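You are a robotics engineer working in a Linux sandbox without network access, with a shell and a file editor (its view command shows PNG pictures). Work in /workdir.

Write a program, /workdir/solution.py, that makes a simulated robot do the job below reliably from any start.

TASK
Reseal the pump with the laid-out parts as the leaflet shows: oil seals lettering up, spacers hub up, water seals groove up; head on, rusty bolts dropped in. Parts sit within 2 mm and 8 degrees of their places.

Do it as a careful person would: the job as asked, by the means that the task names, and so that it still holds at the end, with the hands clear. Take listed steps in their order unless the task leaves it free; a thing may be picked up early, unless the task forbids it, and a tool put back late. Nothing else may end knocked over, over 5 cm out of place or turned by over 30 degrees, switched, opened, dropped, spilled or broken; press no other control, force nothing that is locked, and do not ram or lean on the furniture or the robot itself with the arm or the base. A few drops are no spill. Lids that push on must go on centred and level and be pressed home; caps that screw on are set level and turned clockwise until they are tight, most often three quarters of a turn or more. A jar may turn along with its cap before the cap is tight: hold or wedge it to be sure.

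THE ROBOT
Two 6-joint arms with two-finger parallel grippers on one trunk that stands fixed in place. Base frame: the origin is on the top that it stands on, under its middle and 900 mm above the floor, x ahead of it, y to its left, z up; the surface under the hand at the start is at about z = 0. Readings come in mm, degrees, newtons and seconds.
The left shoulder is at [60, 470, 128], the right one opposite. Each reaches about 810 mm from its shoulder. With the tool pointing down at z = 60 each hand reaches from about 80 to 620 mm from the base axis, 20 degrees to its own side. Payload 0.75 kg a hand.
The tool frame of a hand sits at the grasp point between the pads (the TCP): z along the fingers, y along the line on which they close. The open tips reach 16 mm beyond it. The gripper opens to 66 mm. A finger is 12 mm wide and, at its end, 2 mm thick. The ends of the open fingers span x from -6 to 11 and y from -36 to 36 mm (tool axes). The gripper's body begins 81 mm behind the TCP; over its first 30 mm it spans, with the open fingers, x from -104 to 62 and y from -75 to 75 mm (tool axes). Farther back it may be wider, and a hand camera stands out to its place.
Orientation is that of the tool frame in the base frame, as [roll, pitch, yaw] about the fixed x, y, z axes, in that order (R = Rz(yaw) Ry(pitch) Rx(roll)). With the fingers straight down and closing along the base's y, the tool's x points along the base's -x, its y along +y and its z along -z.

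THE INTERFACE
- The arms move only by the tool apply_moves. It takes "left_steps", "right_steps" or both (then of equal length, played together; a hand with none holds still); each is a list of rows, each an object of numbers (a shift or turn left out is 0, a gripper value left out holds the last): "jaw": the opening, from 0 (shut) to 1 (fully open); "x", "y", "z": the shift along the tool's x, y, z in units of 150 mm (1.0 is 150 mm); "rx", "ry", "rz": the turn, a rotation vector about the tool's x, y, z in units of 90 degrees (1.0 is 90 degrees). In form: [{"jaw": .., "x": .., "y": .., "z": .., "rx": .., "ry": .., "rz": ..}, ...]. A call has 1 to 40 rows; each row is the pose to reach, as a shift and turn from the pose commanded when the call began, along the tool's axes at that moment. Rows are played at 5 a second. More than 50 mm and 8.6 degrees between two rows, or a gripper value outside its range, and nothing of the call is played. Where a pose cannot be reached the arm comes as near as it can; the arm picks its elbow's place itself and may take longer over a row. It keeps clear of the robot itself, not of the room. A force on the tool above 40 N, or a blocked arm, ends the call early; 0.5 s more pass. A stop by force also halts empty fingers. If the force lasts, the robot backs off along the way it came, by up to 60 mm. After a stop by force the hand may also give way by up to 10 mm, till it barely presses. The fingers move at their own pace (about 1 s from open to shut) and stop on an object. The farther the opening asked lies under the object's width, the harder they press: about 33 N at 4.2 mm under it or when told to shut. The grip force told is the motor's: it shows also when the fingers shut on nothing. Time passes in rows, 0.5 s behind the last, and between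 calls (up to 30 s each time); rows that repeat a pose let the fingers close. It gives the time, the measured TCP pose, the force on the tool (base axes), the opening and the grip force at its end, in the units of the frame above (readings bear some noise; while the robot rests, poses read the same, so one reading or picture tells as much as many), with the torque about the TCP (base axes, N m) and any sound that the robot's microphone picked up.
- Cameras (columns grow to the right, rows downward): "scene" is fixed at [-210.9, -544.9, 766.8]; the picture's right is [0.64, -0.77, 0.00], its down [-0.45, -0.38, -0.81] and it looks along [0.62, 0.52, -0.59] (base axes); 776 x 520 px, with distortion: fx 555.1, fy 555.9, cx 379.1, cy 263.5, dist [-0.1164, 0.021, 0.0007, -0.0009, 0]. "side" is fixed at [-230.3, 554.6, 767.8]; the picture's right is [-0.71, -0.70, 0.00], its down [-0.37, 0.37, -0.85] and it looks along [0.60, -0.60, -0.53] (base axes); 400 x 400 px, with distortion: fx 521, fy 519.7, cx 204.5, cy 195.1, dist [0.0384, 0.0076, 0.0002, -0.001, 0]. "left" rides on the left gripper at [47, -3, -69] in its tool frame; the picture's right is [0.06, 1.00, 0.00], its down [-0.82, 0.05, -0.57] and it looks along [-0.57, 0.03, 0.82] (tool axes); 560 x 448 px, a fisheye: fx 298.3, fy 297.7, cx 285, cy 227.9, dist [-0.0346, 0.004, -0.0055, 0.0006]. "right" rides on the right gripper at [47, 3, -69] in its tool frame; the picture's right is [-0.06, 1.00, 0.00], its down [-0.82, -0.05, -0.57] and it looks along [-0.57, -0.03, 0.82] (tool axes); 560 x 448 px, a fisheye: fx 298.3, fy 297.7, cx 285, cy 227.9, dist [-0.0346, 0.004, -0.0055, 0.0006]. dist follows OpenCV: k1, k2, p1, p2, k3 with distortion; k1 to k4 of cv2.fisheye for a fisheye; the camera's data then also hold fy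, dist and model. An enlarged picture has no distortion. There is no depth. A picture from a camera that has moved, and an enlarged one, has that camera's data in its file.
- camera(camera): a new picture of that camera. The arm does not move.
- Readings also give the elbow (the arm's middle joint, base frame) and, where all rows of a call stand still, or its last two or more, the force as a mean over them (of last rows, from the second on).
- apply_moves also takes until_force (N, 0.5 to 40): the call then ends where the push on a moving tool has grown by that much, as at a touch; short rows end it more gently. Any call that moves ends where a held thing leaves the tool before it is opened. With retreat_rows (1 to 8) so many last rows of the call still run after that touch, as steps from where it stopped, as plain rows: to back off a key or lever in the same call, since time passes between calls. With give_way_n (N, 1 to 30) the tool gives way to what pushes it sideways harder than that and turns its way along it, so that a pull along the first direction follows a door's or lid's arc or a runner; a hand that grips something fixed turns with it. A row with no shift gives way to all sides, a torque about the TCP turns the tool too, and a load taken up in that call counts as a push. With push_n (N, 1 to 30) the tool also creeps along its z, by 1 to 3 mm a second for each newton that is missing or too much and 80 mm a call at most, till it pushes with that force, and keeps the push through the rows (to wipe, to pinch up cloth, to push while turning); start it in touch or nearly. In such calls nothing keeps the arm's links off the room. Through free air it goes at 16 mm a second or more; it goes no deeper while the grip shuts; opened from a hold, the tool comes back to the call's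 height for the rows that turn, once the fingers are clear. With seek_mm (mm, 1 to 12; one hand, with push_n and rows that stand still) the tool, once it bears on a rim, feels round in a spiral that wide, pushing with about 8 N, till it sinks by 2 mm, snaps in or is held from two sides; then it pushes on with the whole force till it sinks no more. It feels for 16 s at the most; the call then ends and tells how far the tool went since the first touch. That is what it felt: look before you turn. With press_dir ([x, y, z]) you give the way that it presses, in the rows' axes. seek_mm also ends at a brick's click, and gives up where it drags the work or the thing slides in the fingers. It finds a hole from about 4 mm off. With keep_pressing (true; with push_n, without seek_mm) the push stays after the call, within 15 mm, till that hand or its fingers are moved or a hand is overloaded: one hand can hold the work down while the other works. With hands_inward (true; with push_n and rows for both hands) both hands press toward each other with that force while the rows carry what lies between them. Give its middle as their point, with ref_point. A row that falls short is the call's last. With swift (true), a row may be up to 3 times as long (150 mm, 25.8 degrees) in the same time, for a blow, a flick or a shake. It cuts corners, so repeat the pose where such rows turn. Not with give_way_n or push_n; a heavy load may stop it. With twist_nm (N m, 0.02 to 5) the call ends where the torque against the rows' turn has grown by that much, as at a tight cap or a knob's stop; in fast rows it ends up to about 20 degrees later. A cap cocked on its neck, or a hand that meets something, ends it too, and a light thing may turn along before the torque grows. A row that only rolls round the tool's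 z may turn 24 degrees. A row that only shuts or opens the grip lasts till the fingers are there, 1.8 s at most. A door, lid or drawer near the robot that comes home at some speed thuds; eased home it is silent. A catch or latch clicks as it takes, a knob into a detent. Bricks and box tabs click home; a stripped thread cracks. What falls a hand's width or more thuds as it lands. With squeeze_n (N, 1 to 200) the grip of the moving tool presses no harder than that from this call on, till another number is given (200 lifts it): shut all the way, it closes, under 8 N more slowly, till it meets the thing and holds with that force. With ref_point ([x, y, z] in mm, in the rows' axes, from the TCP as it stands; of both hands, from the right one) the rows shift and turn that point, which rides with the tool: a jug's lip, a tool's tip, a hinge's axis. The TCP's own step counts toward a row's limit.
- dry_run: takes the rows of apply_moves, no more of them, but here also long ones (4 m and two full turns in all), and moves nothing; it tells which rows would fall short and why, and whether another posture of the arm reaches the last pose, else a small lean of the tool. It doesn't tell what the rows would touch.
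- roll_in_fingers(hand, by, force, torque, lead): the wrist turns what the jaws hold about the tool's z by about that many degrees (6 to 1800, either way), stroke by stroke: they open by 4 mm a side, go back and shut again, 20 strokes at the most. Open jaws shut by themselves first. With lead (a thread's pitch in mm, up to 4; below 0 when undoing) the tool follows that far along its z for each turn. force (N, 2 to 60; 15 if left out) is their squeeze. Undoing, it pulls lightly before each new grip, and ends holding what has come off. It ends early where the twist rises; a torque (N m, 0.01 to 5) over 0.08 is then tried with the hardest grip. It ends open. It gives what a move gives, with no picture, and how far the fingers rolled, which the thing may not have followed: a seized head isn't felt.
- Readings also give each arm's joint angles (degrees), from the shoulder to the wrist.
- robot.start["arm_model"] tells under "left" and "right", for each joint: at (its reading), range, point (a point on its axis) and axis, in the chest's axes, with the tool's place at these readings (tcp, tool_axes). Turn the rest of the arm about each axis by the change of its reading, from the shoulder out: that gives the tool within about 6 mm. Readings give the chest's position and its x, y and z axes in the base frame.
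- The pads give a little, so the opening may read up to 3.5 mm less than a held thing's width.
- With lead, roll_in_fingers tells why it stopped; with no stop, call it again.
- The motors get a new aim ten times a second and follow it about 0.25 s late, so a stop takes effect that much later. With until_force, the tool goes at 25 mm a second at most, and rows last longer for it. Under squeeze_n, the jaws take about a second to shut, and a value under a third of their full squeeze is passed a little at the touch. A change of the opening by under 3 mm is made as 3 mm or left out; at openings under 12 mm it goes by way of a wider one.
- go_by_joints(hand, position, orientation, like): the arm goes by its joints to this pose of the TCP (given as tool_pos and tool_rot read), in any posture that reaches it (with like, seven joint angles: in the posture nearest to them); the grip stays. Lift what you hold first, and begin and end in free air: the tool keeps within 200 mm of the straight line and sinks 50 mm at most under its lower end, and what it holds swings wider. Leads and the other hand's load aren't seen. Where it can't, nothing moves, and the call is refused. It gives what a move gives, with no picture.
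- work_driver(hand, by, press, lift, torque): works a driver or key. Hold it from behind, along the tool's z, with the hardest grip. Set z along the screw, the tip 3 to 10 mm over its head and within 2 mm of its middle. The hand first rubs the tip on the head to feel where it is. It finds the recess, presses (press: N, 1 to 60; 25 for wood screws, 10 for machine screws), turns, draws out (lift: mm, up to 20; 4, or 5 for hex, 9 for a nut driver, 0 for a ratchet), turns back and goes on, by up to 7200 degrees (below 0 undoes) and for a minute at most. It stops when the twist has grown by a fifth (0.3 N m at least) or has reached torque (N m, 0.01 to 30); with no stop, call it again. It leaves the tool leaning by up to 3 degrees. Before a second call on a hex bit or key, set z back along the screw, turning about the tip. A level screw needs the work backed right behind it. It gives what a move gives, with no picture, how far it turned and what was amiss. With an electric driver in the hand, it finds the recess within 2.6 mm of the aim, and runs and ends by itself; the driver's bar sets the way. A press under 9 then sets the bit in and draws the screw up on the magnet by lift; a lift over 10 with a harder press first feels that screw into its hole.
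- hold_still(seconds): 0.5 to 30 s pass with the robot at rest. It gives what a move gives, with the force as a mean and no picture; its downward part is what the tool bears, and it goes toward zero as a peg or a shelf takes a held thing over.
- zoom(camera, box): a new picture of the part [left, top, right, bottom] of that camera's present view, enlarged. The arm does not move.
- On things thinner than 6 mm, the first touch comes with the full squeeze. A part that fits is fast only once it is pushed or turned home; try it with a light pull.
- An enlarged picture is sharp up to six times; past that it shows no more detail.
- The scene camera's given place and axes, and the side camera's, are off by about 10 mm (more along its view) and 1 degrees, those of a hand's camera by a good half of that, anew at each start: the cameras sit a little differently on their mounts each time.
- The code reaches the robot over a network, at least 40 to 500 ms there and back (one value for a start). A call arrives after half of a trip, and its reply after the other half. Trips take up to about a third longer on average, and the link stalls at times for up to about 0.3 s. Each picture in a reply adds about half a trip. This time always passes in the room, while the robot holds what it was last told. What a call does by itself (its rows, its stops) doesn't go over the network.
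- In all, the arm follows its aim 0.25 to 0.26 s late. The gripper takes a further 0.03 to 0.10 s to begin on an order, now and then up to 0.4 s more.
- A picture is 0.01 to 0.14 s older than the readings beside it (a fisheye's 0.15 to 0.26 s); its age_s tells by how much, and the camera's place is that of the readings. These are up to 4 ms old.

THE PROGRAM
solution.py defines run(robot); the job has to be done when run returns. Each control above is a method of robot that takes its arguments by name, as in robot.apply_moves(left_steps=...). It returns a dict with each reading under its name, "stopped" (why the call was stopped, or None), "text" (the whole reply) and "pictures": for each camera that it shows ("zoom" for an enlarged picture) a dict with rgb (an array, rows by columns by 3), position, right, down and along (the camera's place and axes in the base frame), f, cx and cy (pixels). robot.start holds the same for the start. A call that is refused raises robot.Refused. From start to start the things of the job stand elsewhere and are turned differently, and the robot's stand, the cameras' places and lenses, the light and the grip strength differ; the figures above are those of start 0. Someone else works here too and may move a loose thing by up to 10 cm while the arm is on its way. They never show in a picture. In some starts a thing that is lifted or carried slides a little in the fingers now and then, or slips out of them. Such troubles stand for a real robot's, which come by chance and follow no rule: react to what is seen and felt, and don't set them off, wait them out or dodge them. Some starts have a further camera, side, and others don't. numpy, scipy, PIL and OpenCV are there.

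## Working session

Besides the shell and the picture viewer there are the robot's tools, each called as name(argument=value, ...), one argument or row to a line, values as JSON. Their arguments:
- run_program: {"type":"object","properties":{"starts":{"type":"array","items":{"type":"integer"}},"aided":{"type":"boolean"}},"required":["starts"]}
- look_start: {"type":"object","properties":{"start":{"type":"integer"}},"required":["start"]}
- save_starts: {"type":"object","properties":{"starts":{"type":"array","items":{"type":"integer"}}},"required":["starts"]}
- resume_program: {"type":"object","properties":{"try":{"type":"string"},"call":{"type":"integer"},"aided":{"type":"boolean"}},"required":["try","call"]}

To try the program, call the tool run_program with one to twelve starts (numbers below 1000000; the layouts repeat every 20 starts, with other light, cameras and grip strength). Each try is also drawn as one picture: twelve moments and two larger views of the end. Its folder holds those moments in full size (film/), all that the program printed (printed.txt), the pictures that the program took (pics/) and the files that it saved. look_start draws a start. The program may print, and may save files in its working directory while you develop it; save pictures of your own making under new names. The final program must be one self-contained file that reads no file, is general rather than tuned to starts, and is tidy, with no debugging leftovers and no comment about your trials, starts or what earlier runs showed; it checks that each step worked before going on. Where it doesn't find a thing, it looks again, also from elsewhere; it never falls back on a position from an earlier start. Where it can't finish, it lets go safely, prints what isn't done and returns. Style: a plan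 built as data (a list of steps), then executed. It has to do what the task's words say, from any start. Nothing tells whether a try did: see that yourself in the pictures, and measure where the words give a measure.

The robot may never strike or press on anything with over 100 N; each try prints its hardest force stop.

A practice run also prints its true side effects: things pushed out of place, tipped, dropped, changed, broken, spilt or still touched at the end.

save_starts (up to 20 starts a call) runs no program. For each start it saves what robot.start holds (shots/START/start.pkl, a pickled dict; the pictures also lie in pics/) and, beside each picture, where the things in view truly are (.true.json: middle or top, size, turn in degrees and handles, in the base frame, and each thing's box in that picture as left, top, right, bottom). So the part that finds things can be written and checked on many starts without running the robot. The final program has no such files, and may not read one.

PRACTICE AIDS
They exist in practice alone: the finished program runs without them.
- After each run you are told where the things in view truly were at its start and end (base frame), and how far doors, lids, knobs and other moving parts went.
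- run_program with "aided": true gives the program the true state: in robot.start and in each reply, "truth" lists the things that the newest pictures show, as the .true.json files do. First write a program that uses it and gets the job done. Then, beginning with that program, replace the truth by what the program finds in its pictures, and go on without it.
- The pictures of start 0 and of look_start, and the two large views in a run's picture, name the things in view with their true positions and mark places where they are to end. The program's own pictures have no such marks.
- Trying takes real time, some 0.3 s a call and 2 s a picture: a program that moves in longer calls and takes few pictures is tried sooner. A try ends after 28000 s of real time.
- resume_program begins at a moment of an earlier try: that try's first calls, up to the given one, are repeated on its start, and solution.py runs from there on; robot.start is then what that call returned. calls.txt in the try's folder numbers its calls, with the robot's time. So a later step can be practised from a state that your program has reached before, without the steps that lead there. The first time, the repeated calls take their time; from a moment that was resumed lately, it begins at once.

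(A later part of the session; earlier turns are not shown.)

```bash
cd /workdir; cat dev/src/b_edges.py dev/src/c_parts.py dev/src/d_map.py
```

```text
# ---------------------------------------------------------------- fitting outlines to pictures

class Outline:
    """Points of a thing's edges, with tangents, outward directions and expected contrast.

    contrast is 1 where the inside is darker, -1 where it is lighter, 0 where either may be.
    """

    def __init__(self, points, tangents, outward, visible=True, contrast=0, group=0):
        count = len(points)
        self.points = np.asarray(points, float)
        self.tangents = np.broadcast_to(tangents, (count, 3))
        self.outward = np.broadcast_to(outward, (count, 3))
        self.visible = np.broadcast_to(visible, count)
        self.contrast = np.broadcast_to(contrast, count)
        self.group = np.broadcast_to(group, count)

    @staticmethod
    def join(parts, pose=None):
        whole = Outline(*(np.concatenate([getattr(p, name) for p in parts]) for name in (
            "points", "tangents", "outward", "visible", "contrast", "group")))
        if pose is not None:
            whole.points = pose(whole.points)
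            whole.tangents, whole.outward = whole.tangents @ pose.rot.T, whole.outward @ pose.rot.T
        return whole

    def in_picture(self, picture):
        """Pixels of the points and the outward normals there."""
        uv = picture.project(self.points)
        along = unit(picture.project(self.points + 0.1 * self.tangents) - uv)
        normal = along[:, ::-1] * [1, -1]
        out = picture.project(self.points + 0.1 * self.outward) - uv
        return uv, normal * np.where(np.sum(normal * out, 1) < 0, -1, 1)[:, None]


def spokes(count):
    angle = np.arange(count) * 2 * math.pi / count
    return np.c_[np.cos(angle), np.sin(angle), np.zeros(count)]


def circle(centre, radius, count, hole=False, **options):
    """A level circle; for a hole, its outside is toward the centre."""
    out = spokes(count)
    return Outline(centre + radius * out, out[:, [1, 0, 2]] * [-1, 1, 0], -out if hole else out, **options)


def segment(a, b, outward, count, **options):
    a, b = np.asarray(a, float), np.asarray(b, float)
    return Outline(a + ((np.arange(count) + 0.5) / count)[:, None] * (b - a), unit(b - a), outward, **options)


def at_level(points, eye, z):
    """Where the lines of sight to these points cross a level."""
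    return eye + (points - eye) * ((z - eye[2]) / (points[..., 2] - eye[2]))[..., None]


def edge_channels(picture):
    """Brightness on a scale that evens out shade, and yellowness."""
    if not hasattr(picture, "channels"):
        rgb = cv2.GaussianBlur(picture.rgb.astype(np.float32), (0, 0), 0.8)
        green, blue = rgb[..., 1], rgb[..., 2]
        picture.channels = np.dstack([rgb.mean(2), (green - blue) / (green + blue + 25)])
    return picture.channels


def edge_profiles(picture, outline, reach, yellow):
    """How well an edge fits at each whole offset along each point's normal."""
    uv, normal = outline.in_picture(picture)
    offsets = np.arange(-reach - 3, reach + 4)
    tangent = normal[:, ::-1] * [1, -1]
    grid = uv[:, None] + offsets[:, None] * normal[:, None]
    values = np.mean([picture.sample(edge_channels(picture), grid + k * tangent[:, None])
                      for k in (-3, -1.5, 0, 1.5, 3)], 0)
    slope = values[:, 3:-1] - values[:, 1:-3] + 0.5 * (values[:, 4:] - values[:, :-4])
    level = ndimage.maximum_filter1d(values[..., 0], 15, axis=1)[:, 2:-2] + 12
    light = slope[..., 0] / level
    contrast = outline.contrast[:, None]
    strength = np.where(contrast == 0, np.abs(light), light * contrast)
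    if yellow:
        strength = np.hypot(np.maximum(strength, 0), yellow * slope[..., 1])
    return uv, normal, strength, outline.visible & picture.shows(uv, 5)


def edge_points(picture, outline, reach, yellow, least):
    """The picture's edges nearest to an outline: pixels, normals and weights."""
    uv, normal, strength, usable = edge_profiles(picture, outline, reach, yellow)
    inner = strength[:, 1:-1]
    peak = (inner >= strength[:, :-2]) & (inner > strength[:, 2:]) & (inner > least)
    offsets = np.arange(-reach, reach + 1)
    merit = peak * np.sqrt(np.abs(inner)) * np.exp(-0.5 * (offsets / (0.7 * reach)) ** 2)
    rows, best = np.arange(len(uv)), merit.argmax(1)
    a, b, c = (strength[rows, best + k] for k in range(3))
    offset = offsets[best] + np.clip(0.5 * (a - c) / np.minimum(a - 2 * b + c, -1e-9), -0.5, 0.5)
    weight = usable * peak[rows, best] * np.minimum(1, np.abs(b) / (3 * least))
    return uv + offset[:, None] * normal, normal, weight, usable


class Fit:
    """The pose near a rough one that lays an outline on the pictures' edges, and the share found there.

    spread tells how far three shifts and three turns, along the given axes, may be off.
    """

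    def __init__(self, pictures, outline, rough, spread, axes=np.eye(3), reaches=(14, 8, 5, 3), yellow=0.0,
                 least=0.05):
        def placed(values):
            return Pose(rough.p + axes @ values[:3], turn(axes @ values[3:]) @ rough.rot)

        def misses(values):
            move = placed(values) @ placed(origin).inv()
            uv = np.concatenate([p.project(move(o.points)) for p, o in zip(pictures, outlines)])
            return np.sum((uv - target) * normal, 1)

        x, spread = np.zeros(6), np.array(spread, float)
        for reach in reaches:
            origin = x
            outlines = [outline(placed(x), p) for p in pictures]
            found = [edge_points(p, o, reach, yellow, least) for p, o in zip(pictures, outlines)]
            target, normal, weight, usable = (np.concatenate(v) for v in zip(*found))
            base = misses(x)
            slopes = np.array([(misses(x + 0.01 * d) - base) * 100 for d in np.eye(6)]).T
            for scale in np.geomspace(reach / 2, max(0.6, reach / 6), 6):
                miss = base + slopes @ (x - origin)
                w = weight / (1 + (miss / scale) ** 2) ** 2 / 4
                information = slopes.T @ (w[:, None] * slopes) + np.diag(spread ** -2)
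                x = x - np.linalg.solve(information, slopes.T @ (w * miss) + x / spread ** 2)
        self.pose = placed(x)
        self.hit, self.usable = weight * (np.abs(base + slopes @ (x - origin)) < 2), usable
        self.group = np.concatenate([o.group for o in outlines])
        self.deviation = np.sqrt(np.diag(np.linalg.inv(information)))
        self.share = self.hit.sum() / max(usable.sum(), 10)

    def share_of(self, group):
        mine = self.group == group
        return self.hit[mine].sum() / max(self.usable[mine].sum(), 3)

    def evidence(self, group):
        """Points of a group that were found, less those that should show and don't."""
        mine = self.group == group
        return 2 * self.hit[mine].sum() - self.usable[mine].sum()


def gradients(picture, step):
    """Shade-free brightness and yellowness gradients of the picture shrunk by a whole factor."""
    cache = picture.__dict__.setdefault("gradients", {})
    if step not in cache:
        small = cv2.GaussianBlur(edge_channels(picture), (0, 0), 0.6 * step)[::step, ::step].copy()
        small[..., 0] = np.log(small[..., 0] + 12)
        cache[step] = [cv2.Sobel(small, cv2.CV_32F, 1 - k, k) / 4 for k in (0, 1)]
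    return cache[step]


def shift_scores(picture, outline, reach, step, yellow=0.0, cap=0.15):
    """How well an outline fits when shifted over a square of pixels; also the shifts."""
    uv, normal = outline.in_picture(picture)
    count = math.ceil(reach / step)
    border = 2 * count + 1
    gx, gy = (np.pad(g, ((border, border), (border, border), (0, 0))) for g in gradients(picture, step))
    total = np.zeros((2 * count + 1, 2 * count + 1), np.float32)
    used = np.flatnonzero(outline.visible & picture.shows(uv, -reach))
    for k in used:
        u, v = np.round(uv[k] / step).astype(int) + border
        window = np.s_[v - count:v + count + 1, u - count:u + count + 1]
        (nx, ny), contrast = normal[k], outline.contrast[k]
        across = nx * gx[window] + ny * gy[window]
        along = np.abs(nx * gy[window] - ny * gx[window])
        value = (across[..., 0] * contrast if contrast else np.abs(across[..., 0])) - along[..., 0]
        if yellow:
            value = value + yellow * (np.abs(across[..., 1]) - along[..., 1])
        total += np.clip(value / cap, -0.5, 1)
    return total / max(len(used), 10), np.arange(-count, count + 1) * step


def best_match(picture, outline, roughs, reach, step, **options):
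    """Of some rough poses, each shifted level by up to reach mm, the one that suits best; also its score."""
    matches = []
    for rough in roughs:
        scale = picture.focal[0] / norm(rough.p - picture.camera.p)
        scores, shifts = shift_scores(picture, outline(rough, picture), reach * scale, step, **options)
        row, column = np.unravel_index(scores.argmax(), scores.shape)
        moved = picture.on_level(picture.project(rough.p) + [shifts[column], shifts[row]], rough.p[2])
        matches.append((Pose(moved, rough.rot), float(scores.max())))
    return max(matches, key=lambda match: match[1])
# ---------------------------------------------------------------- the parts' shapes

PLUNGER_RADIUS = 5.95
PLUNGER_STOP = 14.0  # the height of a plunger that is pushed in
PLUNGERS = vec((0, -30, 14.5), (0, 0, 21.5), (0, 30, 18))
HOLES = vec((22, -54, 0), (22, 54, 0), (-22, -54, 0), (-22, 54, 0), (-22, 0, 0))
HOLE_RADIUS = 3.0
BOSS_HEIGHT = 24.0
PLATE_HEIGHT = 5.0
BOLT_LENGTH = 37.0  # from the middle of its head

# Rings as stacked tubes: the outer wall and the bore, each from (radius, z) up to (radius, z).
TUBES = {
    "oil seal": vec([[(10.0, 0.1), (10.0, 4.55)], [(6.0, 0.0), (5.92, 4.35)]]),
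    "water seal": vec([[(9.8, 0.0), (10.5, 5.3)], [(6.3, 0.0), (5.96, 4.8)]]),
    "spacer": vec([[(12.9, 0.1), (12.95, 2.9)], [(6.5, 0.0), (6.65, 2.7)]],
                  [[(9.25, 2.95), (9.2, 8.1)], [(7.85, 2.95), (7.92, 8.1)]]),
}
GROOVE = vec((9.58, 5.3), (7.42, 5.2))


def radial(points):
    return np.hypot(points[..., 0], points[..., 1])


def hidden_by(tubes, points, eye):
    """Which points are hidden from an eye above by upright tubes round the origin."""
    hidden = np.zeros(len(points), bool)
    for foot, top in tubes.transpose(0, 2, 1, 3):
        for (outer, z), (inner, _) in np.linspace(foot, top, 9):
            r = radial(at_level(points, eye, z))
            hidden |= (z > points[:, 2] + 0.6) & (r < outer - 0.05) & (r > inner + 0.05)
    return hidden


def ring_outline(shape, pose, picture, feet=True, plunger=None, count=48):
    """A ring's rims; group 0 is its contour, 1 its bore's contour, 2 the creases, 3 the groove.

    A dark ring's foot is lost in its own shadow where it lies on something. A plunger, given by its
    top, hides what lies behind it.
    """
    eye, tubes = pose.inv()(picture.camera.p), TUBES[shape]
    dark = 0 if shape == "spacer" else 1
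    facing = spokes(count) @ eye
    parts = []
    for level, tube in enumerate(tubes):
        for hole, wall in enumerate(tube):
            flare = (wall[1, 0] - wall[0, 0]) / (wall[1, 1] - wall[0, 1])
            wall_seen = (facing > wall[0, 0] + flare * eye[2]) != hole
            for top, (radius, z) in enumerate(wall):
                rim = circle(z * UP, radius, count, hole)
                contour = (wall_seen != top) & (level == 0)
                rim.visible = (wall_seen | (top == 1)) & ~hidden_by(tubes, rim.points, eye)
                if dark:
                    rim.visible &= contour & (feet or top == 1)
                rim.contrast, rim.group = contour * dark, np.where(contour, hole, 2)
                parts.append(rim)
    if shape == "water seal":
        parts += [circle(z * UP, radius, count, hole, contrast=1, group=3) for hole, (radius, z) in enumerate(GROOVE)]
    whole = Outline.join(parts, pose)
    if plunger is not None:
        for z in plunger[2] - np.arange(0, 22, 1.5):
            behind = radial(at_level(whole.points, picture.camera.p, z) - plunger) < PLUNGER_RADIUS + 0.7
            whole.visible = whole.visible & ~(behind & (z > whole.points[:, 2] - 1.5))
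    return whole


def tube_flanks(radius, foot, top, eye, count, **options):
    """The two straight sides of an upright cylinder round the origin."""
    toward = unit(eye * [1, 1, 0])
    near = min(radius / max(radial(eye), 1e-6), 1.0)
    sides = [near * toward + k * math.sqrt(1 - near ** 2) * np.cross(UP, toward) for k in (1, -1)]
    return [segment(radius * s + foot * UP, radius * s + top * UP, s, count, visible=near < 0.8, **options)
            for s in sides]


def tube_end(radius, z, way, eye, count, **options):
    """The part of a cylinder's end, facing up (way 1) or down, that lies on its contour."""
    rim = circle(z * UP, radius, count, **options)
    rim.visible = (spokes(count) @ eye > radius) != (way * (eye[2] - z) > 0)
    return rim


def bolt_outline(pose, picture):
    """A bolt's contour; group 0 is its shank, 1 its head, 2 its tip."""
    eye = pose.inv()(picture.camera.p)
    shank = (tube_flanks(3.0, -14, -4, eye, 8, contrast=1) + tube_flanks(2.8, 1 - BOLT_LENGTH, -14, eye, 16, contrast=1)
             + [tube_end(2.55, 0.2 - BOLT_LENGTH, -1, eye, 24, contrast=1, group=2)])
    head = tube_flanks(5.0, -2.8, 2.5, eye, 6, contrast=1, group=1)
    ends = [tube_end(4.7, 2.95, 1, eye, 32, contrast=1, group=1), tube_end(4.95, -3, -1, eye, 32, contrast=1, group=1)]
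    for part in shank:
        part.visible = part.visible & (radial(at_level(part.points, eye, -3)) > (5.5 if eye[2] > -3 else 0))
    ends[1].visible &= np.abs(ends[1].points @ np.cross(UP, unit(eye * [1, 1, 0]))) > 3.4
    return Outline.join(shank + head + ends, pose)


def plunger_outline(pose, picture, length=10.0):
    """The face, the chamfer's foot and the flanks of a plunger."""
    eye = pose.inv()(picture.camera.p)
    parts = [circle(0 * UP, 5.16, 36), circle(-0.8 * UP, PLUNGER_RADIUS, 36, group=1)]
    if length > 2:
        parts += tube_flanks(PLUNGER_RADIUS, -length, -1, eye, 10, group=2)
    return Outline.join(parts, pose)


def pump_outline(pose, picture, plungers=PLUNGERS):
    """The pump's bolt holes (groups 0 to 4) and the faces of its plungers."""
    return Outline.join([circle(hole, HOLE_RADIUS, 24, contrast=1, group=k) for k, hole in enumerate(HOLES)]
                        + [circle(top, 5.16, 24, group=5) for top in plungers], pose)


def behind_head(points, eye):
    """Which points of the head its towers and its pipe hide from an eye above."""
    hidden = np.zeros(len(points), bool)
    for z, radius in zip(range(6, 60, 3), [16] * 5 + [13] * 9 + [11] * 4):
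        crossed = at_level(points, eye, z)
        solid = np.min([radial(crossed - (0, y, 0)) for y in (-30, 0, 30)], 0) < radius
        solid |= (np.abs(crossed[:, 1]) < 67) & (np.hypot(crossed[:, 0], z - 38) < 11)
        if z <= BOSS_HEIGHT:
            solid |= np.min([radial(crossed - hole) for hole in HOLES], 0) < 6.3
        hidden |= solid & (z > points[:, 2] + 0.5)
    return hidden


def head_outline(pose, picture):
    """The holes of the head's bosses (groups 0 to 4), the bosses' rims (5) and its plate's contour (6)."""
    eye = pose.inv()(picture.camera.p)
    parts = [circle(hole + BOSS_HEIGHT * UP, 3.3, 24, contrast=1, group=k) for k, hole in enumerate(HOLES)]
    parts += [circle(hole + BOSS_HEIGHT * UP, 5.8, 24, group=5) for hole in HOLES]
    for out, reach, half in ((EX, 29, 60), (-EX, 29, 60), (EY, 66, 23), (-EY, 66, 23)):
        middle = reach * out + (0 if eye @ out > reach else PLATE_HEIGHT) * UP
        along = half * np.cross(UP, out)
        parts.append(segment(middle - along, middle + along, out, int(half / 1.5), group=6))
    whole = Outline.join(parts)
    whole.visible = ~behind_head(whole.points, eye)
    return Outline.join([whole], pose)
# ---------------------------------------------------------------- the map of the bench

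def peaks(score, least, apart):
    """Indices of the local maxima of a score, the best first."""
    tops = np.argwhere((score == ndimage.maximum_filter(score, 5)) & (score > least))
    kept = []
    for top in tops[np.argsort(-score[tuple(tops.T)])][:400]:
        if all(norm(top - other) > apart for other in kept):
            kept.append(top)
    return kept


def shifted_image(image, offset):
    """The image's values at each pixel plus an offset (row, column)."""
    move = np.float32([[1, 0, -offset[1]], [0, 1, -offset[0]]])
    return cv2.warpAffine(image, move, image.shape[::-1], borderMode=cv2.BORDER_REPLICATE)


def round_about(image, radius, rank):
    """Of 16 values on a circle round each pixel, the one of this rank."""
    values = np.array([shifted_image(image, radius * spoke) for spoke in spokes(16)])
    return np.partition(values, rank, axis=0)[rank]


def box_kernel(half_length, half_width, yaw, reach):
    x, y = np.mgrid[-reach:reach + 1, -reach:reach + 1]
    along, across = (np.dstack([x, y]) @ rot_z(yaw)[:2, :2]).transpose(2, 0, 1)
    return np.float32(np.clip(half_length + 0.5 - np.abs(along), 0, 1) * np.clip(half_width + 0.5 - np.abs(across), 0, 1))


class Map:
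    """The bench top from above, a pixel a millimetre, as the median of hand-camera pictures."""

    LOW, HIGH = vec(70, -400), vec(680, 480)

    def __init__(self, pictures, z=3.0, low=LOW, high=HIGH):
        self.low = np.floor(low)
        x, y = np.mgrid[self.low[0]:high[0], self.low[1]:high[1]]
        grid = np.dstack([x, y, np.full_like(x, z)])
        layers = np.full((len(pictures),) + x.shape + (3,), np.inf, np.float16)
        self.views = np.zeros(x.shape, int)
        for layer, picture in zip(layers, pictures):
            uv, sight = picture.project(grid), grid - picture.camera.p
            seen = (picture.shows(uv) & (unit(sight)[..., 2] < -0.6)
                    & (picture.sample(picture.arm.open_view, uv) > 0))
            if seen.sum() > 500:
                values = np.log(picture.sample(picture.rgb, uv)[seen] + 8.0)
                layer[seen] = values - np.median(values, 0)
                self.views += seen
        layers.sort(0)
        middle = [np.take_along_axis(layers, k[None, ..., None], 0)[0].astype(np.float32)
                  for k in (np.maximum(self.views - 1, 0) // 2, self.views // 2)]
        self.colour = np.nan_to_num(np.mean(middle, 0), posinf=0)
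        self.dark = -self.colour.mean(2)
        self.yellow = cv2.GaussianBlur(self.colour[..., 1] - self.colour[..., 2], (0, 0), 1)

    def place(self, index):
        return np.r_[self.low + index, 0]

    def rings(self, image, wall, outside, least):
        score = round_about(image, wall, 3) - round_about(image, outside, 9)
        return [(self.place(i), score[tuple(i)]) for i in peaks(score, least, 14)]

    def seals(self):
        """Places and scores of what may be seals, the likeliest first."""
        return self.rings(cv2.GaussianBlur(self.dark, (0, 0), 0.8), 8.2, 13.5, 0.3)

    def spacers(self):
        return self.rings(self.yellow, 10.0, 17.0, 0.08)

    def bolts(self):
        """Middles, scores and headings of short, dark, rusty bars."""
        dark = cv2.GaussianBlur(self.dark, (0, 0), 1.0)
        rust = cv2.GaussianBlur(self.colour[..., 0] - self.colour[..., 2], (0, 0), 1.0)
        best, way = np.zeros_like(dark), np.zeros_like(dark)
        for yaw in range(0, 180, 6):
            along, across = rot_z(yaw).T[:2]
            ridge = dark - np.maximum(shifted_image(dark, 8 * across), shifted_image(dark, -8 * across))
            line = np.sort([shifted_image(ridge, s * along) for s in np.linspace(-16, 16, 9)], 0)[:6].mean(0)
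            beyond = np.maximum(*(np.minimum(shifted_image(ridge, 25 * s), shifted_image(ridge, 31 * s))
                                  for s in (along, -along)))
            red = np.mean([shifted_image(rust, s * along) for s in np.linspace(-16, 16, 9)], 0)
            score = (line - 0.7 * np.maximum(beyond, 0)) * np.clip(red / 0.12, 0, 1)
            way[score > best] = yaw
            best = np.maximum(best, score)
        return [(self.place(i), best[tuple(i)], self.thick_end(i, way[tuple(i)])) for i in peaks(best, 0.25, 18)]

    def thick_end(self, index, yaw):
        """Of a heading and its opposite, the one toward which a bar ends thicker."""
        def thickness(way):
            flanks = [index + rot_z(way)[:2, :2] @ spot for spot in product(range(12, 22), (-5, -4, 4, 5))]
            return ndimage.map_coordinates(self.dark, np.transpose(flanks), order=1).sum()

        return max(yaw, yaw + 180, key=thickness)

    def rectangle(self, image, length, width, yaws):
        """Middle, heading and score of the rectangle that stands out most from what is round it."""
        small, best = cv2.resize(image, None, fx=0.5, fy=0.5, interpolation=cv2.INTER_AREA), (None, 0, 0)
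        reach = int(math.hypot(length, width) / 4) + 8
        for yaw in yaws:
            inner, outer = (box_kernel(length / 4 + k, width / 4 + k, yaw, reach) for k in (0, 5))
            score = cv2.filter2D(small, -1, inner / inner.sum() - (outer - inner) / (outer - inner).sum(),
                                 borderType=cv2.BORDER_CONSTANT)
            top = np.unravel_index(score.argmax(), score.shape)
            if score[top] > best[2]:
                best = (self.place(2 * np.array(top) + 0.5), yaw, float(score[top]))
        return best

    def head(self):
        return self.rectangle(np.clip(self.yellow, 0, 0.3) / 0.3, 58, 132, range(-90, 90, 3))

    def pump(self):
        return self.rectangle(np.clip(self.dark - 0.25, 0, 0.4) / 0.4, 130, 190, range(-30, 31, 3))

    def taken(self):
        """Where something other than the bare top shows; stains have no sharp edges."""
        smooth, window = cv2.GaussianBlur(self.colour, (0, 0), 1.0), np.ones((5, 5))
        edges = (cv2.dilate(smooth, window) - cv2.erode(smooth, window)).max(2) > 0.3
        edges &= ndimage.minimum_filter(self.views, 9) > 0
        odd = (np.ptp(smooth, axis=2) > 0.25) | (self.dark > 0.8) | (self.dark < -0.38)
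        solid = ndimage.binary_propagation(edges, mask=edges | odd) | (self.views == 0)
        solid = ndimage.binary_fill_holes(ndimage.binary_closing(solid, iterations=2, border_value=1))
        return ndimage.binary_opening(ndimage.binary_erosion(solid, border_value=1), border_value=1)
```

```bash
cd /workdir; cat dev/src/e_see.py dev/src/f_bench.py dev/src/g_stock.py
```

```text
# ---------------------------------------------------------------- seeing the parts from close by

LEVEL = np.eye(3)
FIXED = 0.01


def shape_of(kind):
    return "spacer" if kind.endswith("spacer") else kind


def lying_bolt(middle, way):
    """The pose of a bolt on the bench whose head lies toward a heading from its middle."""
    rot = rot_z(way) @ rot_y(87)
    return Pose(middle + 17 * rot[:, 2], rot)


def resting(kind, spot, way):
    """The pose of a ring or bolt that lies at a spot of the bench top."""
    return lying_bolt(spot + 4.1 * UP, way) if kind == "bolt" else Pose(spot, rot_z(way))


def middle_of(kind, pose):
    return pose({"bolt": -17, "head": 24}.get(kind, 3) * UP)


def see_ring(picture, shape, rough, reach):
    """A ring that lies on the bench."""
    yellow = float(shape == "spacer")
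    start, _ = best_match(picture, partial(ring_outline, shape), [rough], reach, 3, yellow=yellow)
    fits = [Fit([picture], partial(ring_outline, shape, feet=False), start, (2, 2, 2, tilt, tilt, FIXED),
                reaches=reaches, yellow=yellow) for tilt, reaches in ((1, (14, 8, 5, 3)), (8, (18, 14, 10, 8, 5, 3)))]
    return fits[int(fits[1].share > fits[0].share + 0.06)]


def face_shades(picture, pose, radii, z):
    """Logarithms of the brightness on circles round a ring's axis: radius by angle."""
    points = pose(np.multiply.outer(radii, spokes(216)) + z * UP)
    return np.log(picture.sample(cv2.GaussianBlur(picture.gray(), (0, 0), 1.1), picture.project(points)) + 3)


def groove_depth(picture, pose):
    """How much darker the middle of a seal's face is than its inner lip."""
    lip, middle = (face_shades(picture, pose, radii, 4.9).mean(0) for radii in ((6.6, 6.9), (8.2, 8.5, 8.8)))
    return float(np.median(lip - middle))


def lettering(picture, pose):
    """How strongly the eight lettered panels of an oil seal show on a ring's face."""
    shade = face_shades(picture, pose, np.linspace(7.7, 8.9, 5), 4.5).mean(0)
    ripple = np.clip(shade - ndimage.median_filter(shade, 31, mode="wrap"), -0.5, 0.5)
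    return float(abs(np.fft.rfft(ripple)[8])) * 2 / len(ripple)


def see_seal(picture, rough, reach):
    """The fit and the kind of a dark ring on the bench; a plain washer has no kind."""
    water = see_ring(picture, "water seal", rough, reach)
    if water.share_of(3) > 0.7 and groove_depth(picture, water.pose) > 0.3:
        return water, "water seal"
    oil = see_ring(picture, "oil seal", rough, reach)
    return oil, "oil seal" if lettering(picture, oil.pose) > 0.1 else None


def brassiness(pictures, place):
    """How yellow a spacer is beside the bench top, over the views that are free of glare."""
    radii, values = np.arange(7, 23, 0.7), []
    for picture in pictures:
        uv = picture.project(place + 3 * UP + np.multiply.outer(radii, spokes(48)))
        if (25 < angle_between(picture.camera.p - place, UP) < 70 and picture.shows(uv).all()
                and picture.sample(picture.arm.open_view, uv).all()):
            rgb = picture.sample(picture.rgb.astype(np.float32), uv)
            yellow = np.log((rgb[..., 1] + 4) / (rgb[..., 2] + 4))
            yellow = (yellow - np.median(yellow[radii > 17]))[radii < 13.5]
            brass = (yellow > 0.2) & (rgb[radii < 13.5].max(2) < 250)
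            if brass.mean() > 0.4:
                values.append(np.median(yellow[brass]))
    return float(np.mean(values)) if values else math.nan


def see_bolt(picture, rough, reach):
    way, middle = heading(rough.rot[:, 2]), middle_of("bolt", rough)
    roughs = [lying_bolt(middle, way + back + d) for back in (0, 180) for d in range(-9, 10, 3)]
    start, _ = best_match(picture, bolt_outline, roughs, reach, 4)
    return Fit([picture], bolt_outline, start, (2, 2, 1.2, 1.5, 1.5, 5))


def see_head(picture, rough, reach, turns=range(-6, 7, 2)):
    """The standing head, and how clearly its fifth boss tells which way round it is."""
    start, _ = best_match(picture, head_outline, [Pose(rough.p, rot_z(d) @ rough.rot) for d in turns], reach, 2, yellow=1)
    fits = [Fit([picture], head_outline, Pose(start.p, rot_z(back) @ start.rot), (3, 3, 2, 0.3, 0.3, 3),
                reaches=(8, 6, 4, 3), yellow=1, least=0.04) for back in (0, 180)]
    return max(fits, key=lambda fit: fit.evidence(4)), abs(fits[0].evidence(4) - fits[1].evidence(4))


def see_held_head(picture, hold):
    """The head between the fingers: it can swivel about the line on which they close."""
    rough = picture.tool @ hold
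    return Fit([picture], head_outline, rough, (1, 1.5, 1, 2, 1, 1.5), rough.rot, (14, 10, 8, 6, 4, 3), 1, 0.04)


def see_pump(pictures, rough, reach):
    roughs = [Pose(rough.p, rot_z(d) @ rough.rot) for d in range(-4, 5, 2)]
    start, _ = best_match(pictures[-1], pump_outline, roughs, reach, 2)
    return Fit(pictures, pump_outline, start, (3, 3, 3, 0.2, 0.2, 2), reaches=(10, 8, 6, 4, 3), least=0.03)


def see_held_ring(picture, shape, hold, plunger=None):
    """A ring between the fingers: it can slide along them and swivel about the line on which they close."""
    tool, yellow = picture.tool, float(shape == "spacer")
    squash = max(0.0, 1 - (picture.jaw + 0.3) / 21) if shape == "water seal" else 0.0

    def outline(pose, picture):
        whole = ring_outline(shape, pose, picture, plunger=plunger)
        whole.points = whole.points - squash * np.outer((whole.points - pose.p) @ tool.rot[:, 1], tool.rot[:, 1])
        return whole

    roughs = [tool @ Pose(hold.p + z * UP, rot_y(tilt) @ hold.rot) for z in (-2, 0, 2) for tilt in (-12, 0, 12)]
    slid = tool.inv() @ best_match(picture, outline, roughs, 2.5, 3, yellow=yellow)[0]
    slid.p[1] = hold.p[1]
    fits = [Fit([picture], outline, tool @ start, (1.5, 0.5, 1.2, 1.5, 6, FIXED), tool.rot, reaches, yellow)
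            for start, reaches in ((hold, (24, 18, 14, 10, 8, 5, 3)), (slid, (12, 10, 8, 5, 3)))]
    return fits[int(fits[1].share > fits[0].share + 0.03)]


def see_held_bolt(picture, hold):
    """A bolt whose head is between the fingers: it can swivel about the line on which they close."""
    def outline(pose, picture):
        whole = bolt_outline(pose, picture)
        whole.contrast = whole.contrast * (whole.group != 1)
        return whole

    tool = picture.tool
    roughs = [tool @ Pose(hold.p, rot_y(d) @ hold.rot) for d in range(-12, 13, 2)]
    start, _ = best_match(picture, outline, roughs, 1.0, 3)
    return Fit([picture], outline, start, (1.0, 0.6, 1.0, 2, 4, 2), tool.rot, (14, 10, 8, 5, 3))


def see_boss(picture, rough):
    """The top of one of the head's bosses, with its hole."""
    def outline(pose, picture):
        return Outline.join([circle(0 * UP, 3.3, 36, contrast=1), circle(0 * UP, 5.8, 36, group=1)], pose)

    start, _ = best_match(picture, outline, [rough], 2.5, 2, yellow=1)
    return Fit([picture], outline, start, (1, 1, 0.3, FIXED, FIXED, FIXED), reaches=(8, 6, 4, 3), yellow=1, least=0.04)


def see_standing_bolt(picture, boss):
    """A bolt in a boss, at any height."""
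    def outline(pose, picture):
        whole = bolt_outline(pose, picture)
        whole.visible = whole.visible & (whole.points[:, 2] > boss[2] - 1)
        return whole

    start, _ = best_match(picture, outline, [Pose(boss + z * UP, LEVEL) for z in np.arange(2, 34, 0.7)], 0.8, 2)
    return Fit([picture], outline, start, (0.6, 0.6, 2, 1, 1, FIXED), reaches=(8, 6, 4, 3))


def see_plunger(picture, top, floor, slides):
    """The top of a plunger that may have slid by any of these heights; rings hide it up to a floor."""
    def outline(pose, picture):
        return plunger_outline(pose, picture, min(10.0, pose.p[2] - floor))

    start, _ = best_match(picture, outline, [Pose(top + z * UP, LEVEL) for z in slides], 1.0, 2)
    return Fit([picture], outline, start, (0.7, 0.7, 0.2 * np.ptp(slides) + 0.1, FIXED, FIXED, FIXED),
               reaches=(8, 6, 4, 3), least=0.03)


def see_threaded_ring(picture, shape, top, seat):
    """A ring on a plunger: level at any height down to its seat, or hanging askew from the plunger's top."""
    outline, yellow = partial(ring_outline, shape, plunger=top), float(shape == "spacer")
    level = [Pose(np.r_[top[:2], z], LEVEL) for z in np.arange(seat - 1, top[2] + 1, 0.7)]
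    askew = [Pose(top + 0.7 * low - (1 + 0.07 * tilt) * UP, turn(np.cross(UP, low) * tilt))
             for tilt in (7, 14, 21, 28, 35) for low in spokes(16)]
    starts = [best_match(picture, outline, roughs, reach, 2, yellow=yellow)[0] for roughs, reach in ((level, 0.6), (askew, 2.5))]
    fits = [Fit([picture], outline, start, (0.8, 0.8, 3, 6, 6, FIXED), reaches=(12, 10, 8, 6, 4, 3), yellow=yellow)
            for start in starts]
    return fits[int(fits[1].share > fits[0].share + 0.03)]
# ---------------------------------------------------------------- what stands on the bench

TRUNK_ROOM = 50.0  # round the robot's own trunk
PUMP_HEIGHT = 81.0
PUMP_BOXES = [(-66, 66, -97, 97, 14), (-45, 45, -68, 68, 82), (-8, 8, -38, 38, 103), (-50, 50, 68, 135, 100)]
HEAD_BOXES = [(-30, 30, -67, 67, 25), (-10, 10, -67, 67, 48), (-11, 11, -42, 42, 58)]


class Part:
    """A loose part: where it lies, or how a hand holds it."""

    def __init__(self, kind, pose):
        self.kind, self.pose, self.hold, self.fitted = kind, pose, None, False

    @property
    def middle(self):
        return middle_of(self.kind, self.pose)


def disc(radius):
    return cv2.getStructuringElement(cv2.MORPH_ELLIPSE, (2 * radius + 1, 2 * radius + 1))


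def finger_points(jaw):
    """Points on the fingers, in the tool's frame."""
    return np.array([TIP + (x * (6 + 0.15 * back), side * (jaw / 2 + out * min(2 + 0.5 * back, 38)), -back)
                     for back in (0, 4, 9, 16, 25, 36, 50, 65, 80) for x in (-1, -0.5, 0, 0.5, 1)
                     for side in (-1, 1) for out in (0, 1)])


BODY = np.array([(x, y, z) for x in np.linspace(-62, 62, 7) for y in np.linspace(-75, 75, 8) for z in (-81, -125)]
                + [(x, y, z) for x in (-104, -83) for y in (-30, -10, 10, 30) for z in (-81, -125)]
                + [(x, y, z) for x in (30, 50, 70) for y in (-22, 0, 22) for z in (-64, -90)]
                + [(45 * x, 45 * y, z) for x, y, _ in spokes(8) for z in (-160, -200)], float)


class Bench:
    """A map of heights: the pump, the parts and all else that the survey showed."""

    def __init__(self, chart, pump, parts):
        self.low, self.pump, self.parts = chart.low, pump, parts
        self.clutter = np.zeros(chart.dark.shape, np.float32)
        known = cv2.dilate(np.uint8(self.heights() > 0), disc(3))
        brass = cv2.dilate(known, disc(25)) & cv2.dilate(np.uint8(chart.yellow > 0.08), disc(3))
        taken = cv2.morphologyEx(np.uint8(chart.taken()) & ~(known | brass), cv2.MORPH_OPEN, disc(1))
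        broad = taken & cv2.dilate(cv2.morphologyEx(taken, cv2.MORPH_OPEN, disc(16)), disc(8))
        rim = np.ones_like(taken)
        rim[1:-35, 1:-1] = chart.views[1:-35, 1:-1] == 0
        self.clutter += np.maximum(7 * taken, 19 * broad)
        self.clutter[(rim & taken) > 0] = 100

    def draw_boxes(self, heights, pose, boxes, foot):
        for x0, x1, y0, y1, top in sorted(boxes, key=lambda box: box[4]):
            corners = pose([(x0, y0, 0), (x1, y0, 0), (x1, y1, 0), (x0, y1, 0)])[:, :2] - self.low
            cv2.fillConvexPoly(heights, np.int32(np.round(corners[:, ::-1])), float(foot + top))

    def heights(self, but=None):
        heights = self.clutter.copy()
        self.draw_boxes(heights, self.pump, PUMP_BOXES, 0)
        for part in self.parts:
            if part is but or part.hold is not None:
                continue
            if part.kind == "head":
                self.draw_boxes(heights, part.pose, HEAD_BOXES, part.pose.p[2])
                continue
            ends = part.pose(np.outer((0, -34) if part.kind == "bolt" else (0, 0), UP))
            width, top = {"bolt": (9, 5), "spacer": (26, 8)}.get(shape_of(part.kind), (21, 5))
            layer = np.zeros_like(heights)
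            cv2.line(layer, *np.int32(np.round(ends[:, 1::-1] - self.low[::-1])).tolist(), float(ends[0, 2] + top), width)
            heights = np.maximum(heights, layer)
        return heights

    def under(self, image, points):
        """A map's values under these points."""
        index = np.clip(np.round(points[..., :2] - self.low).astype(int), 0, np.array(image.shape) - 1)
        return image[index[..., 0], index[..., 1]]

    def room(self, but=None):
        """How far each spot lies from the nearest thing and from the map's edge."""
        return ndimage.distance_transform_edt(np.pad(self.heights(but)[1:-1, 1:-1] == 0, 1))


class Clearance:
    """Judges poses of a hand against the heights on the bench."""

    def __init__(self, bench, jaw, but=None):
        self.under, self.heights = bench.under, bench.heights(but)
        self.near = cv2.dilate(self.heights, disc(3))
        self.wide = cv2.dilate(self.heights, disc(10))
        self.fingers = finger_points(jaw)

    def clear(self, points, gap):
        return bool((points[:, 2] > self.under(self.wide, points) + gap).all() and radial(points).min() > TRUNK_ROOM)

    def cost(self, pose):
        """Grows as the fingers come near small things; infinite if the hand would strike something."""
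        fingers, body = pose(self.fingers), pose(BODY)
        near = self.under(self.near, fingers)
        if not self.clear(body, 5) or ((near > 12) & (near > fingers[:, 2])).any():
            return math.inf
        height = np.maximum(fingers[:, 2], 0.1)
        return 3.0 * (self.under(self.heights, fingers) > height).sum() + 0.7 * (near > height).sum()

    def passes(self, poses, load):
        """Whether the hand, and these points of its load, can swing through these poses."""
        return self.clear(np.concatenate([pose(np.r_[self.fingers, BODY, load]) for pose in poses]), 12)

    def shows(self, camera, point):
        """Whether nothing stands between a camera and the neighbourhood of a point."""
        sight = point + np.linspace(0.1, 0.9, 25)[:, None] * (camera - point)
        return bool((self.under(self.wide, sight) < np.maximum(sight[:, 2], 15)).all())
# ---------------------------------------------------------------- taking stock

NO_LOAD = np.zeros((0, 3))
SPACERS = ("scuffed spacer", "clean spacer", "clean spacer")


def cheapest(options, surcharge=lambda option: 0.0):
    """Of tuples that begin with a cost, the cheapest with its surcharge added; None if all are infinite."""
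    best = (math.inf,)
    for option in sorted(options, key=lambda option: option[0]):
        if option[0] >= best[0]:
            break
        cost = option[0] + surcharge(option)
        if cost < best[0]:
            best = (cost,) + option[1:]
    return best if best[0] < math.inf else None


class Workcell:
    """The two arms and what they know of the bench."""

    def __init__(self, robot):
        self.left, self.right = self.arms = [Arm(robot, hand) for hand in HANDS]
        self.parts, self.bench, self.pump, self.active = [], None, None, None
        self.level, self.surveys = 0.0, 0

    # -- moving about

    def use(self, arm):
        """Get the other arm out of the way."""
        if self.active not in (None, arm):
            park(self.active)
        self.active = arm

    def go(self, arm, goal, jaw=None, load=NO_LOAD, pace=35.0):
        """Travel to a true pose, as low as the things on the way allow."""
        self.use(arm)
        clearance = Clearance(self.bench, max(arm.jaw, jaw or 0))
        for _ in range(3):
            for height in range(30, 250, 20):
                legs = arm.route(goal, height, pace)
                swing_over = arm.steps(legs[0][0], legs[1][0], 12, False)
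                if clearance.passes([arm.true_pose(q) for q in swing_over], load):
                    break
            if not arm.follow(legs, jaw):
                return
        raise Failed("the %s arm was stopped on its way" % arm.hand)

    def view(self, point, distance, arms=None, yaws=range(-180, 180, 15), slant=18.0):
        """Bring a hand camera to look at a point from about this slant; gives the arm."""
        def blocked(option):
            _, arm, pose = option
            return 0.0 if clearance.passes([pose], NO_LOAD) and clearance.shows(pose(arm.mount.p), point) else math.inf

        clearance, options = Clearance(self.bench, OPEN), []
        for arm, yaw, lean, aim in product(arms or self.arms, yaws, range(-40, 21, 10), (TIP, TIP + 22 * EX)):
            sight = unit(aim - arm.mount.p)
            pose = pose_at(point, arm.mount.p + distance * sight, attitude(yaw, lean))
            q = arm.joints(pose)
            if q is not None:
                cost = arm.strain(q) + 0.6 * abs(angle_between(pose.rot @ sight, -UP) - slant)
                options.append((cost + 0.03 * np.abs(q - arm.q).max() + 8 * (arm is not self.active), arm, pose))
        best = cheapest(options, blocked)
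        if best is None:
            if distance > 260:
                raise Failed("no hand can get a view of %s" % np.round(point))
            return self.view(point, distance + 30, arms, yaws, slant)
        self.go(best[1], best[2], OPEN)
        return best[1]

    # -- the survey

    def survey(self):
        """Pictures of the whole bench; the first ones calibrate the arms, later ones come from elsewhere."""
        pictures = []
        if self.bench is None:
            for arm in self.arms:
                arm.take_command()
            self.active = self.left
        for arm in reversed(self.arms):
            self.use(arm)
            for pose in survey_poses(arm, self.surveys):
                if self.bench is None:
                    arm.travel(pose, 150)
                else:
                    while not Clearance(self.bench, OPEN).passes([pose], NO_LOAD):
                        pose = pose.shifted(20 * UP)
                    if arm.margin(arm.joints(pose)) < 3:
                        continue
                    self.go(arm, pose, OPEN)
                pictures.append(arm.look())
        self.surveys += 1
        if self.bench is None:
            calibrate(self.arms, pictures)
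        return pictures

    def take_stock(self):
        """Survey the bench and make out the parts that are new or have moved."""
        pictures = self.survey()
        chart = Map(pictures, self.level + 3)
        measured = self.pump is not None
        if not measured:
            middle, yaw, score = chart.pump()
            if score < 0.4:
                raise Lost("the pump was not found")
        pump = self.pump if measured else Pose(middle + PUMP_HEIGHT * UP, rot_z(yaw))
        before = [part for part in self.parts if not part.fitted]
        self.parts = [part for part in self.parts if part.fitted]
        for seen in self.candidates(chart, pump):
            same = [part for part in before if part.kind.endswith(seen.kind) and radial(part.middle - seen.middle) < 7]
            self.parts.append(same[0] if same else seen)
        self.name_spacers(pictures)
        self.bench = Bench(chart, pump, self.parts)
        if not measured:
            self.measure_pump()
        self.name_seals()
        self.bench = Bench(chart, self.pump, self.parts)
        note("stock", [(p.kind, p.middle) for p in self.parts])

    def candidates(self, chart, pump):
        """What the map shows of loose parts, clear of the pump and the head."""
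        def loose(spot):
            x, y, _ = pump.inv()(spot)
            return (abs(x) > 66 or not -97 < y < 140) and not any((np.abs(head.pose.inv()(spot))[:2] < (32, 68)).all()
                                                                  for head in heads)

        heads, table = [], self.level * UP
        middle, yaw, score = chart.head()
        if score > 0.45 and not self.count("head", fitted=True):
            heads.append(Part("head", Pose(middle + table, rot_z(yaw))))
        parts = list(heads)
        for kind, found, count in (("seal", chart.seals(), 9), ("spacer", chart.spacers(), 3), ("bolt", chart.bolts(), 5)):
            found = [spot for spot in found if loose(spot[0])]
            for spot in [spot for spot in found if spot[1] > 0.45 * found[0][1]][:count - self.count(kind, fitted=True)]:
                parts.append(Part(kind, resting(kind, spot[0] + table, spot[2] if kind == "bolt" else 0)))
        return parts

    def count(self, kind, fitted=None):
        return sum(part.kind.endswith(kind) and fitted in (None, part.fitted) for part in self.parts)

    def name_spacers(self, pictures):
        """Of the spacers without a name, the dullest is the scuffed one if that is missing."""
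        names = list(SPACERS)
        for part in self.parts:
            if part.kind in names:
                names.remove(part.kind)
        nameless = [(brassiness(pictures, part.pose.p), part) for part in self.parts if part.kind == "spacer"]
        note("spacers", [(b, p.pose.p) for b, p in nameless])
        if len(set(names)) == 1 or (len(nameless) == len(names) and not any(math.isnan(b) for b, _ in nameless)):
            for name, (_, part) in zip(names, sorted(nameless, key=lambda pair: pair[0])):
                part.kind = name

    def name_seals(self):
        """Look at the dark rings from close by, the likeliest first, till six seals are known."""
        while self.count("oil seal") < 3 or self.count("water seal") < 3:
            nameless = [part for part in self.parts if part.kind == "seal"]
            if not nameless:
                break
            part = max(nameless[:max(1, 6 - self.count(" seal"))], key=lambda part: part.pose.p[1])
            fit, kind = see_seal(self.view(part.middle, 125).zoom(part.middle, 22), part.pose, 6)
            note("inspect", kind, part.pose.p, fit.pose.p, angle_between(fit.pose.rot[:, 2], UP), fit.share)
            part.kind, part.pose = kind or "seal", fit.pose
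            if kind is None:
                self.parts.remove(part)
        self.parts[:] = [part for part in self.parts if part.kind != "seal"]
        levels = [part.pose.p[2] for part in self.parts if part.kind.endswith("seal") and not part.fitted]
        if len(levels) > 3:
            self.level = float(np.median(levels))

    def measure_pump(self):
        pictures, pump = [], self.bench.pump
        for yaw, slant, reach in ((-90, 17, 24), (-45, 27, 5)):
            self.view(pump.p, 175, [self.left], [heading(pump.rot[:, 0]) + yaw], slant)
            pictures.append(self.left.zoom(pump(np.r_[HOLES, PLUNGERS]), reach + 5))
            fit = see_pump(pictures, pump, reach)
            pump = fit.pose
            note("pump", pump.p, heading(pump.rot[:, 0]), fit.share, [fit.share_of(k) for k in range(6)])
        if fit.share < 0.45:
            raise Lost("the pump's holes and plungers were not made out")
        self.pump = self.bench.pump = pump
        self.plungers = pump(PLUNGERS)
```

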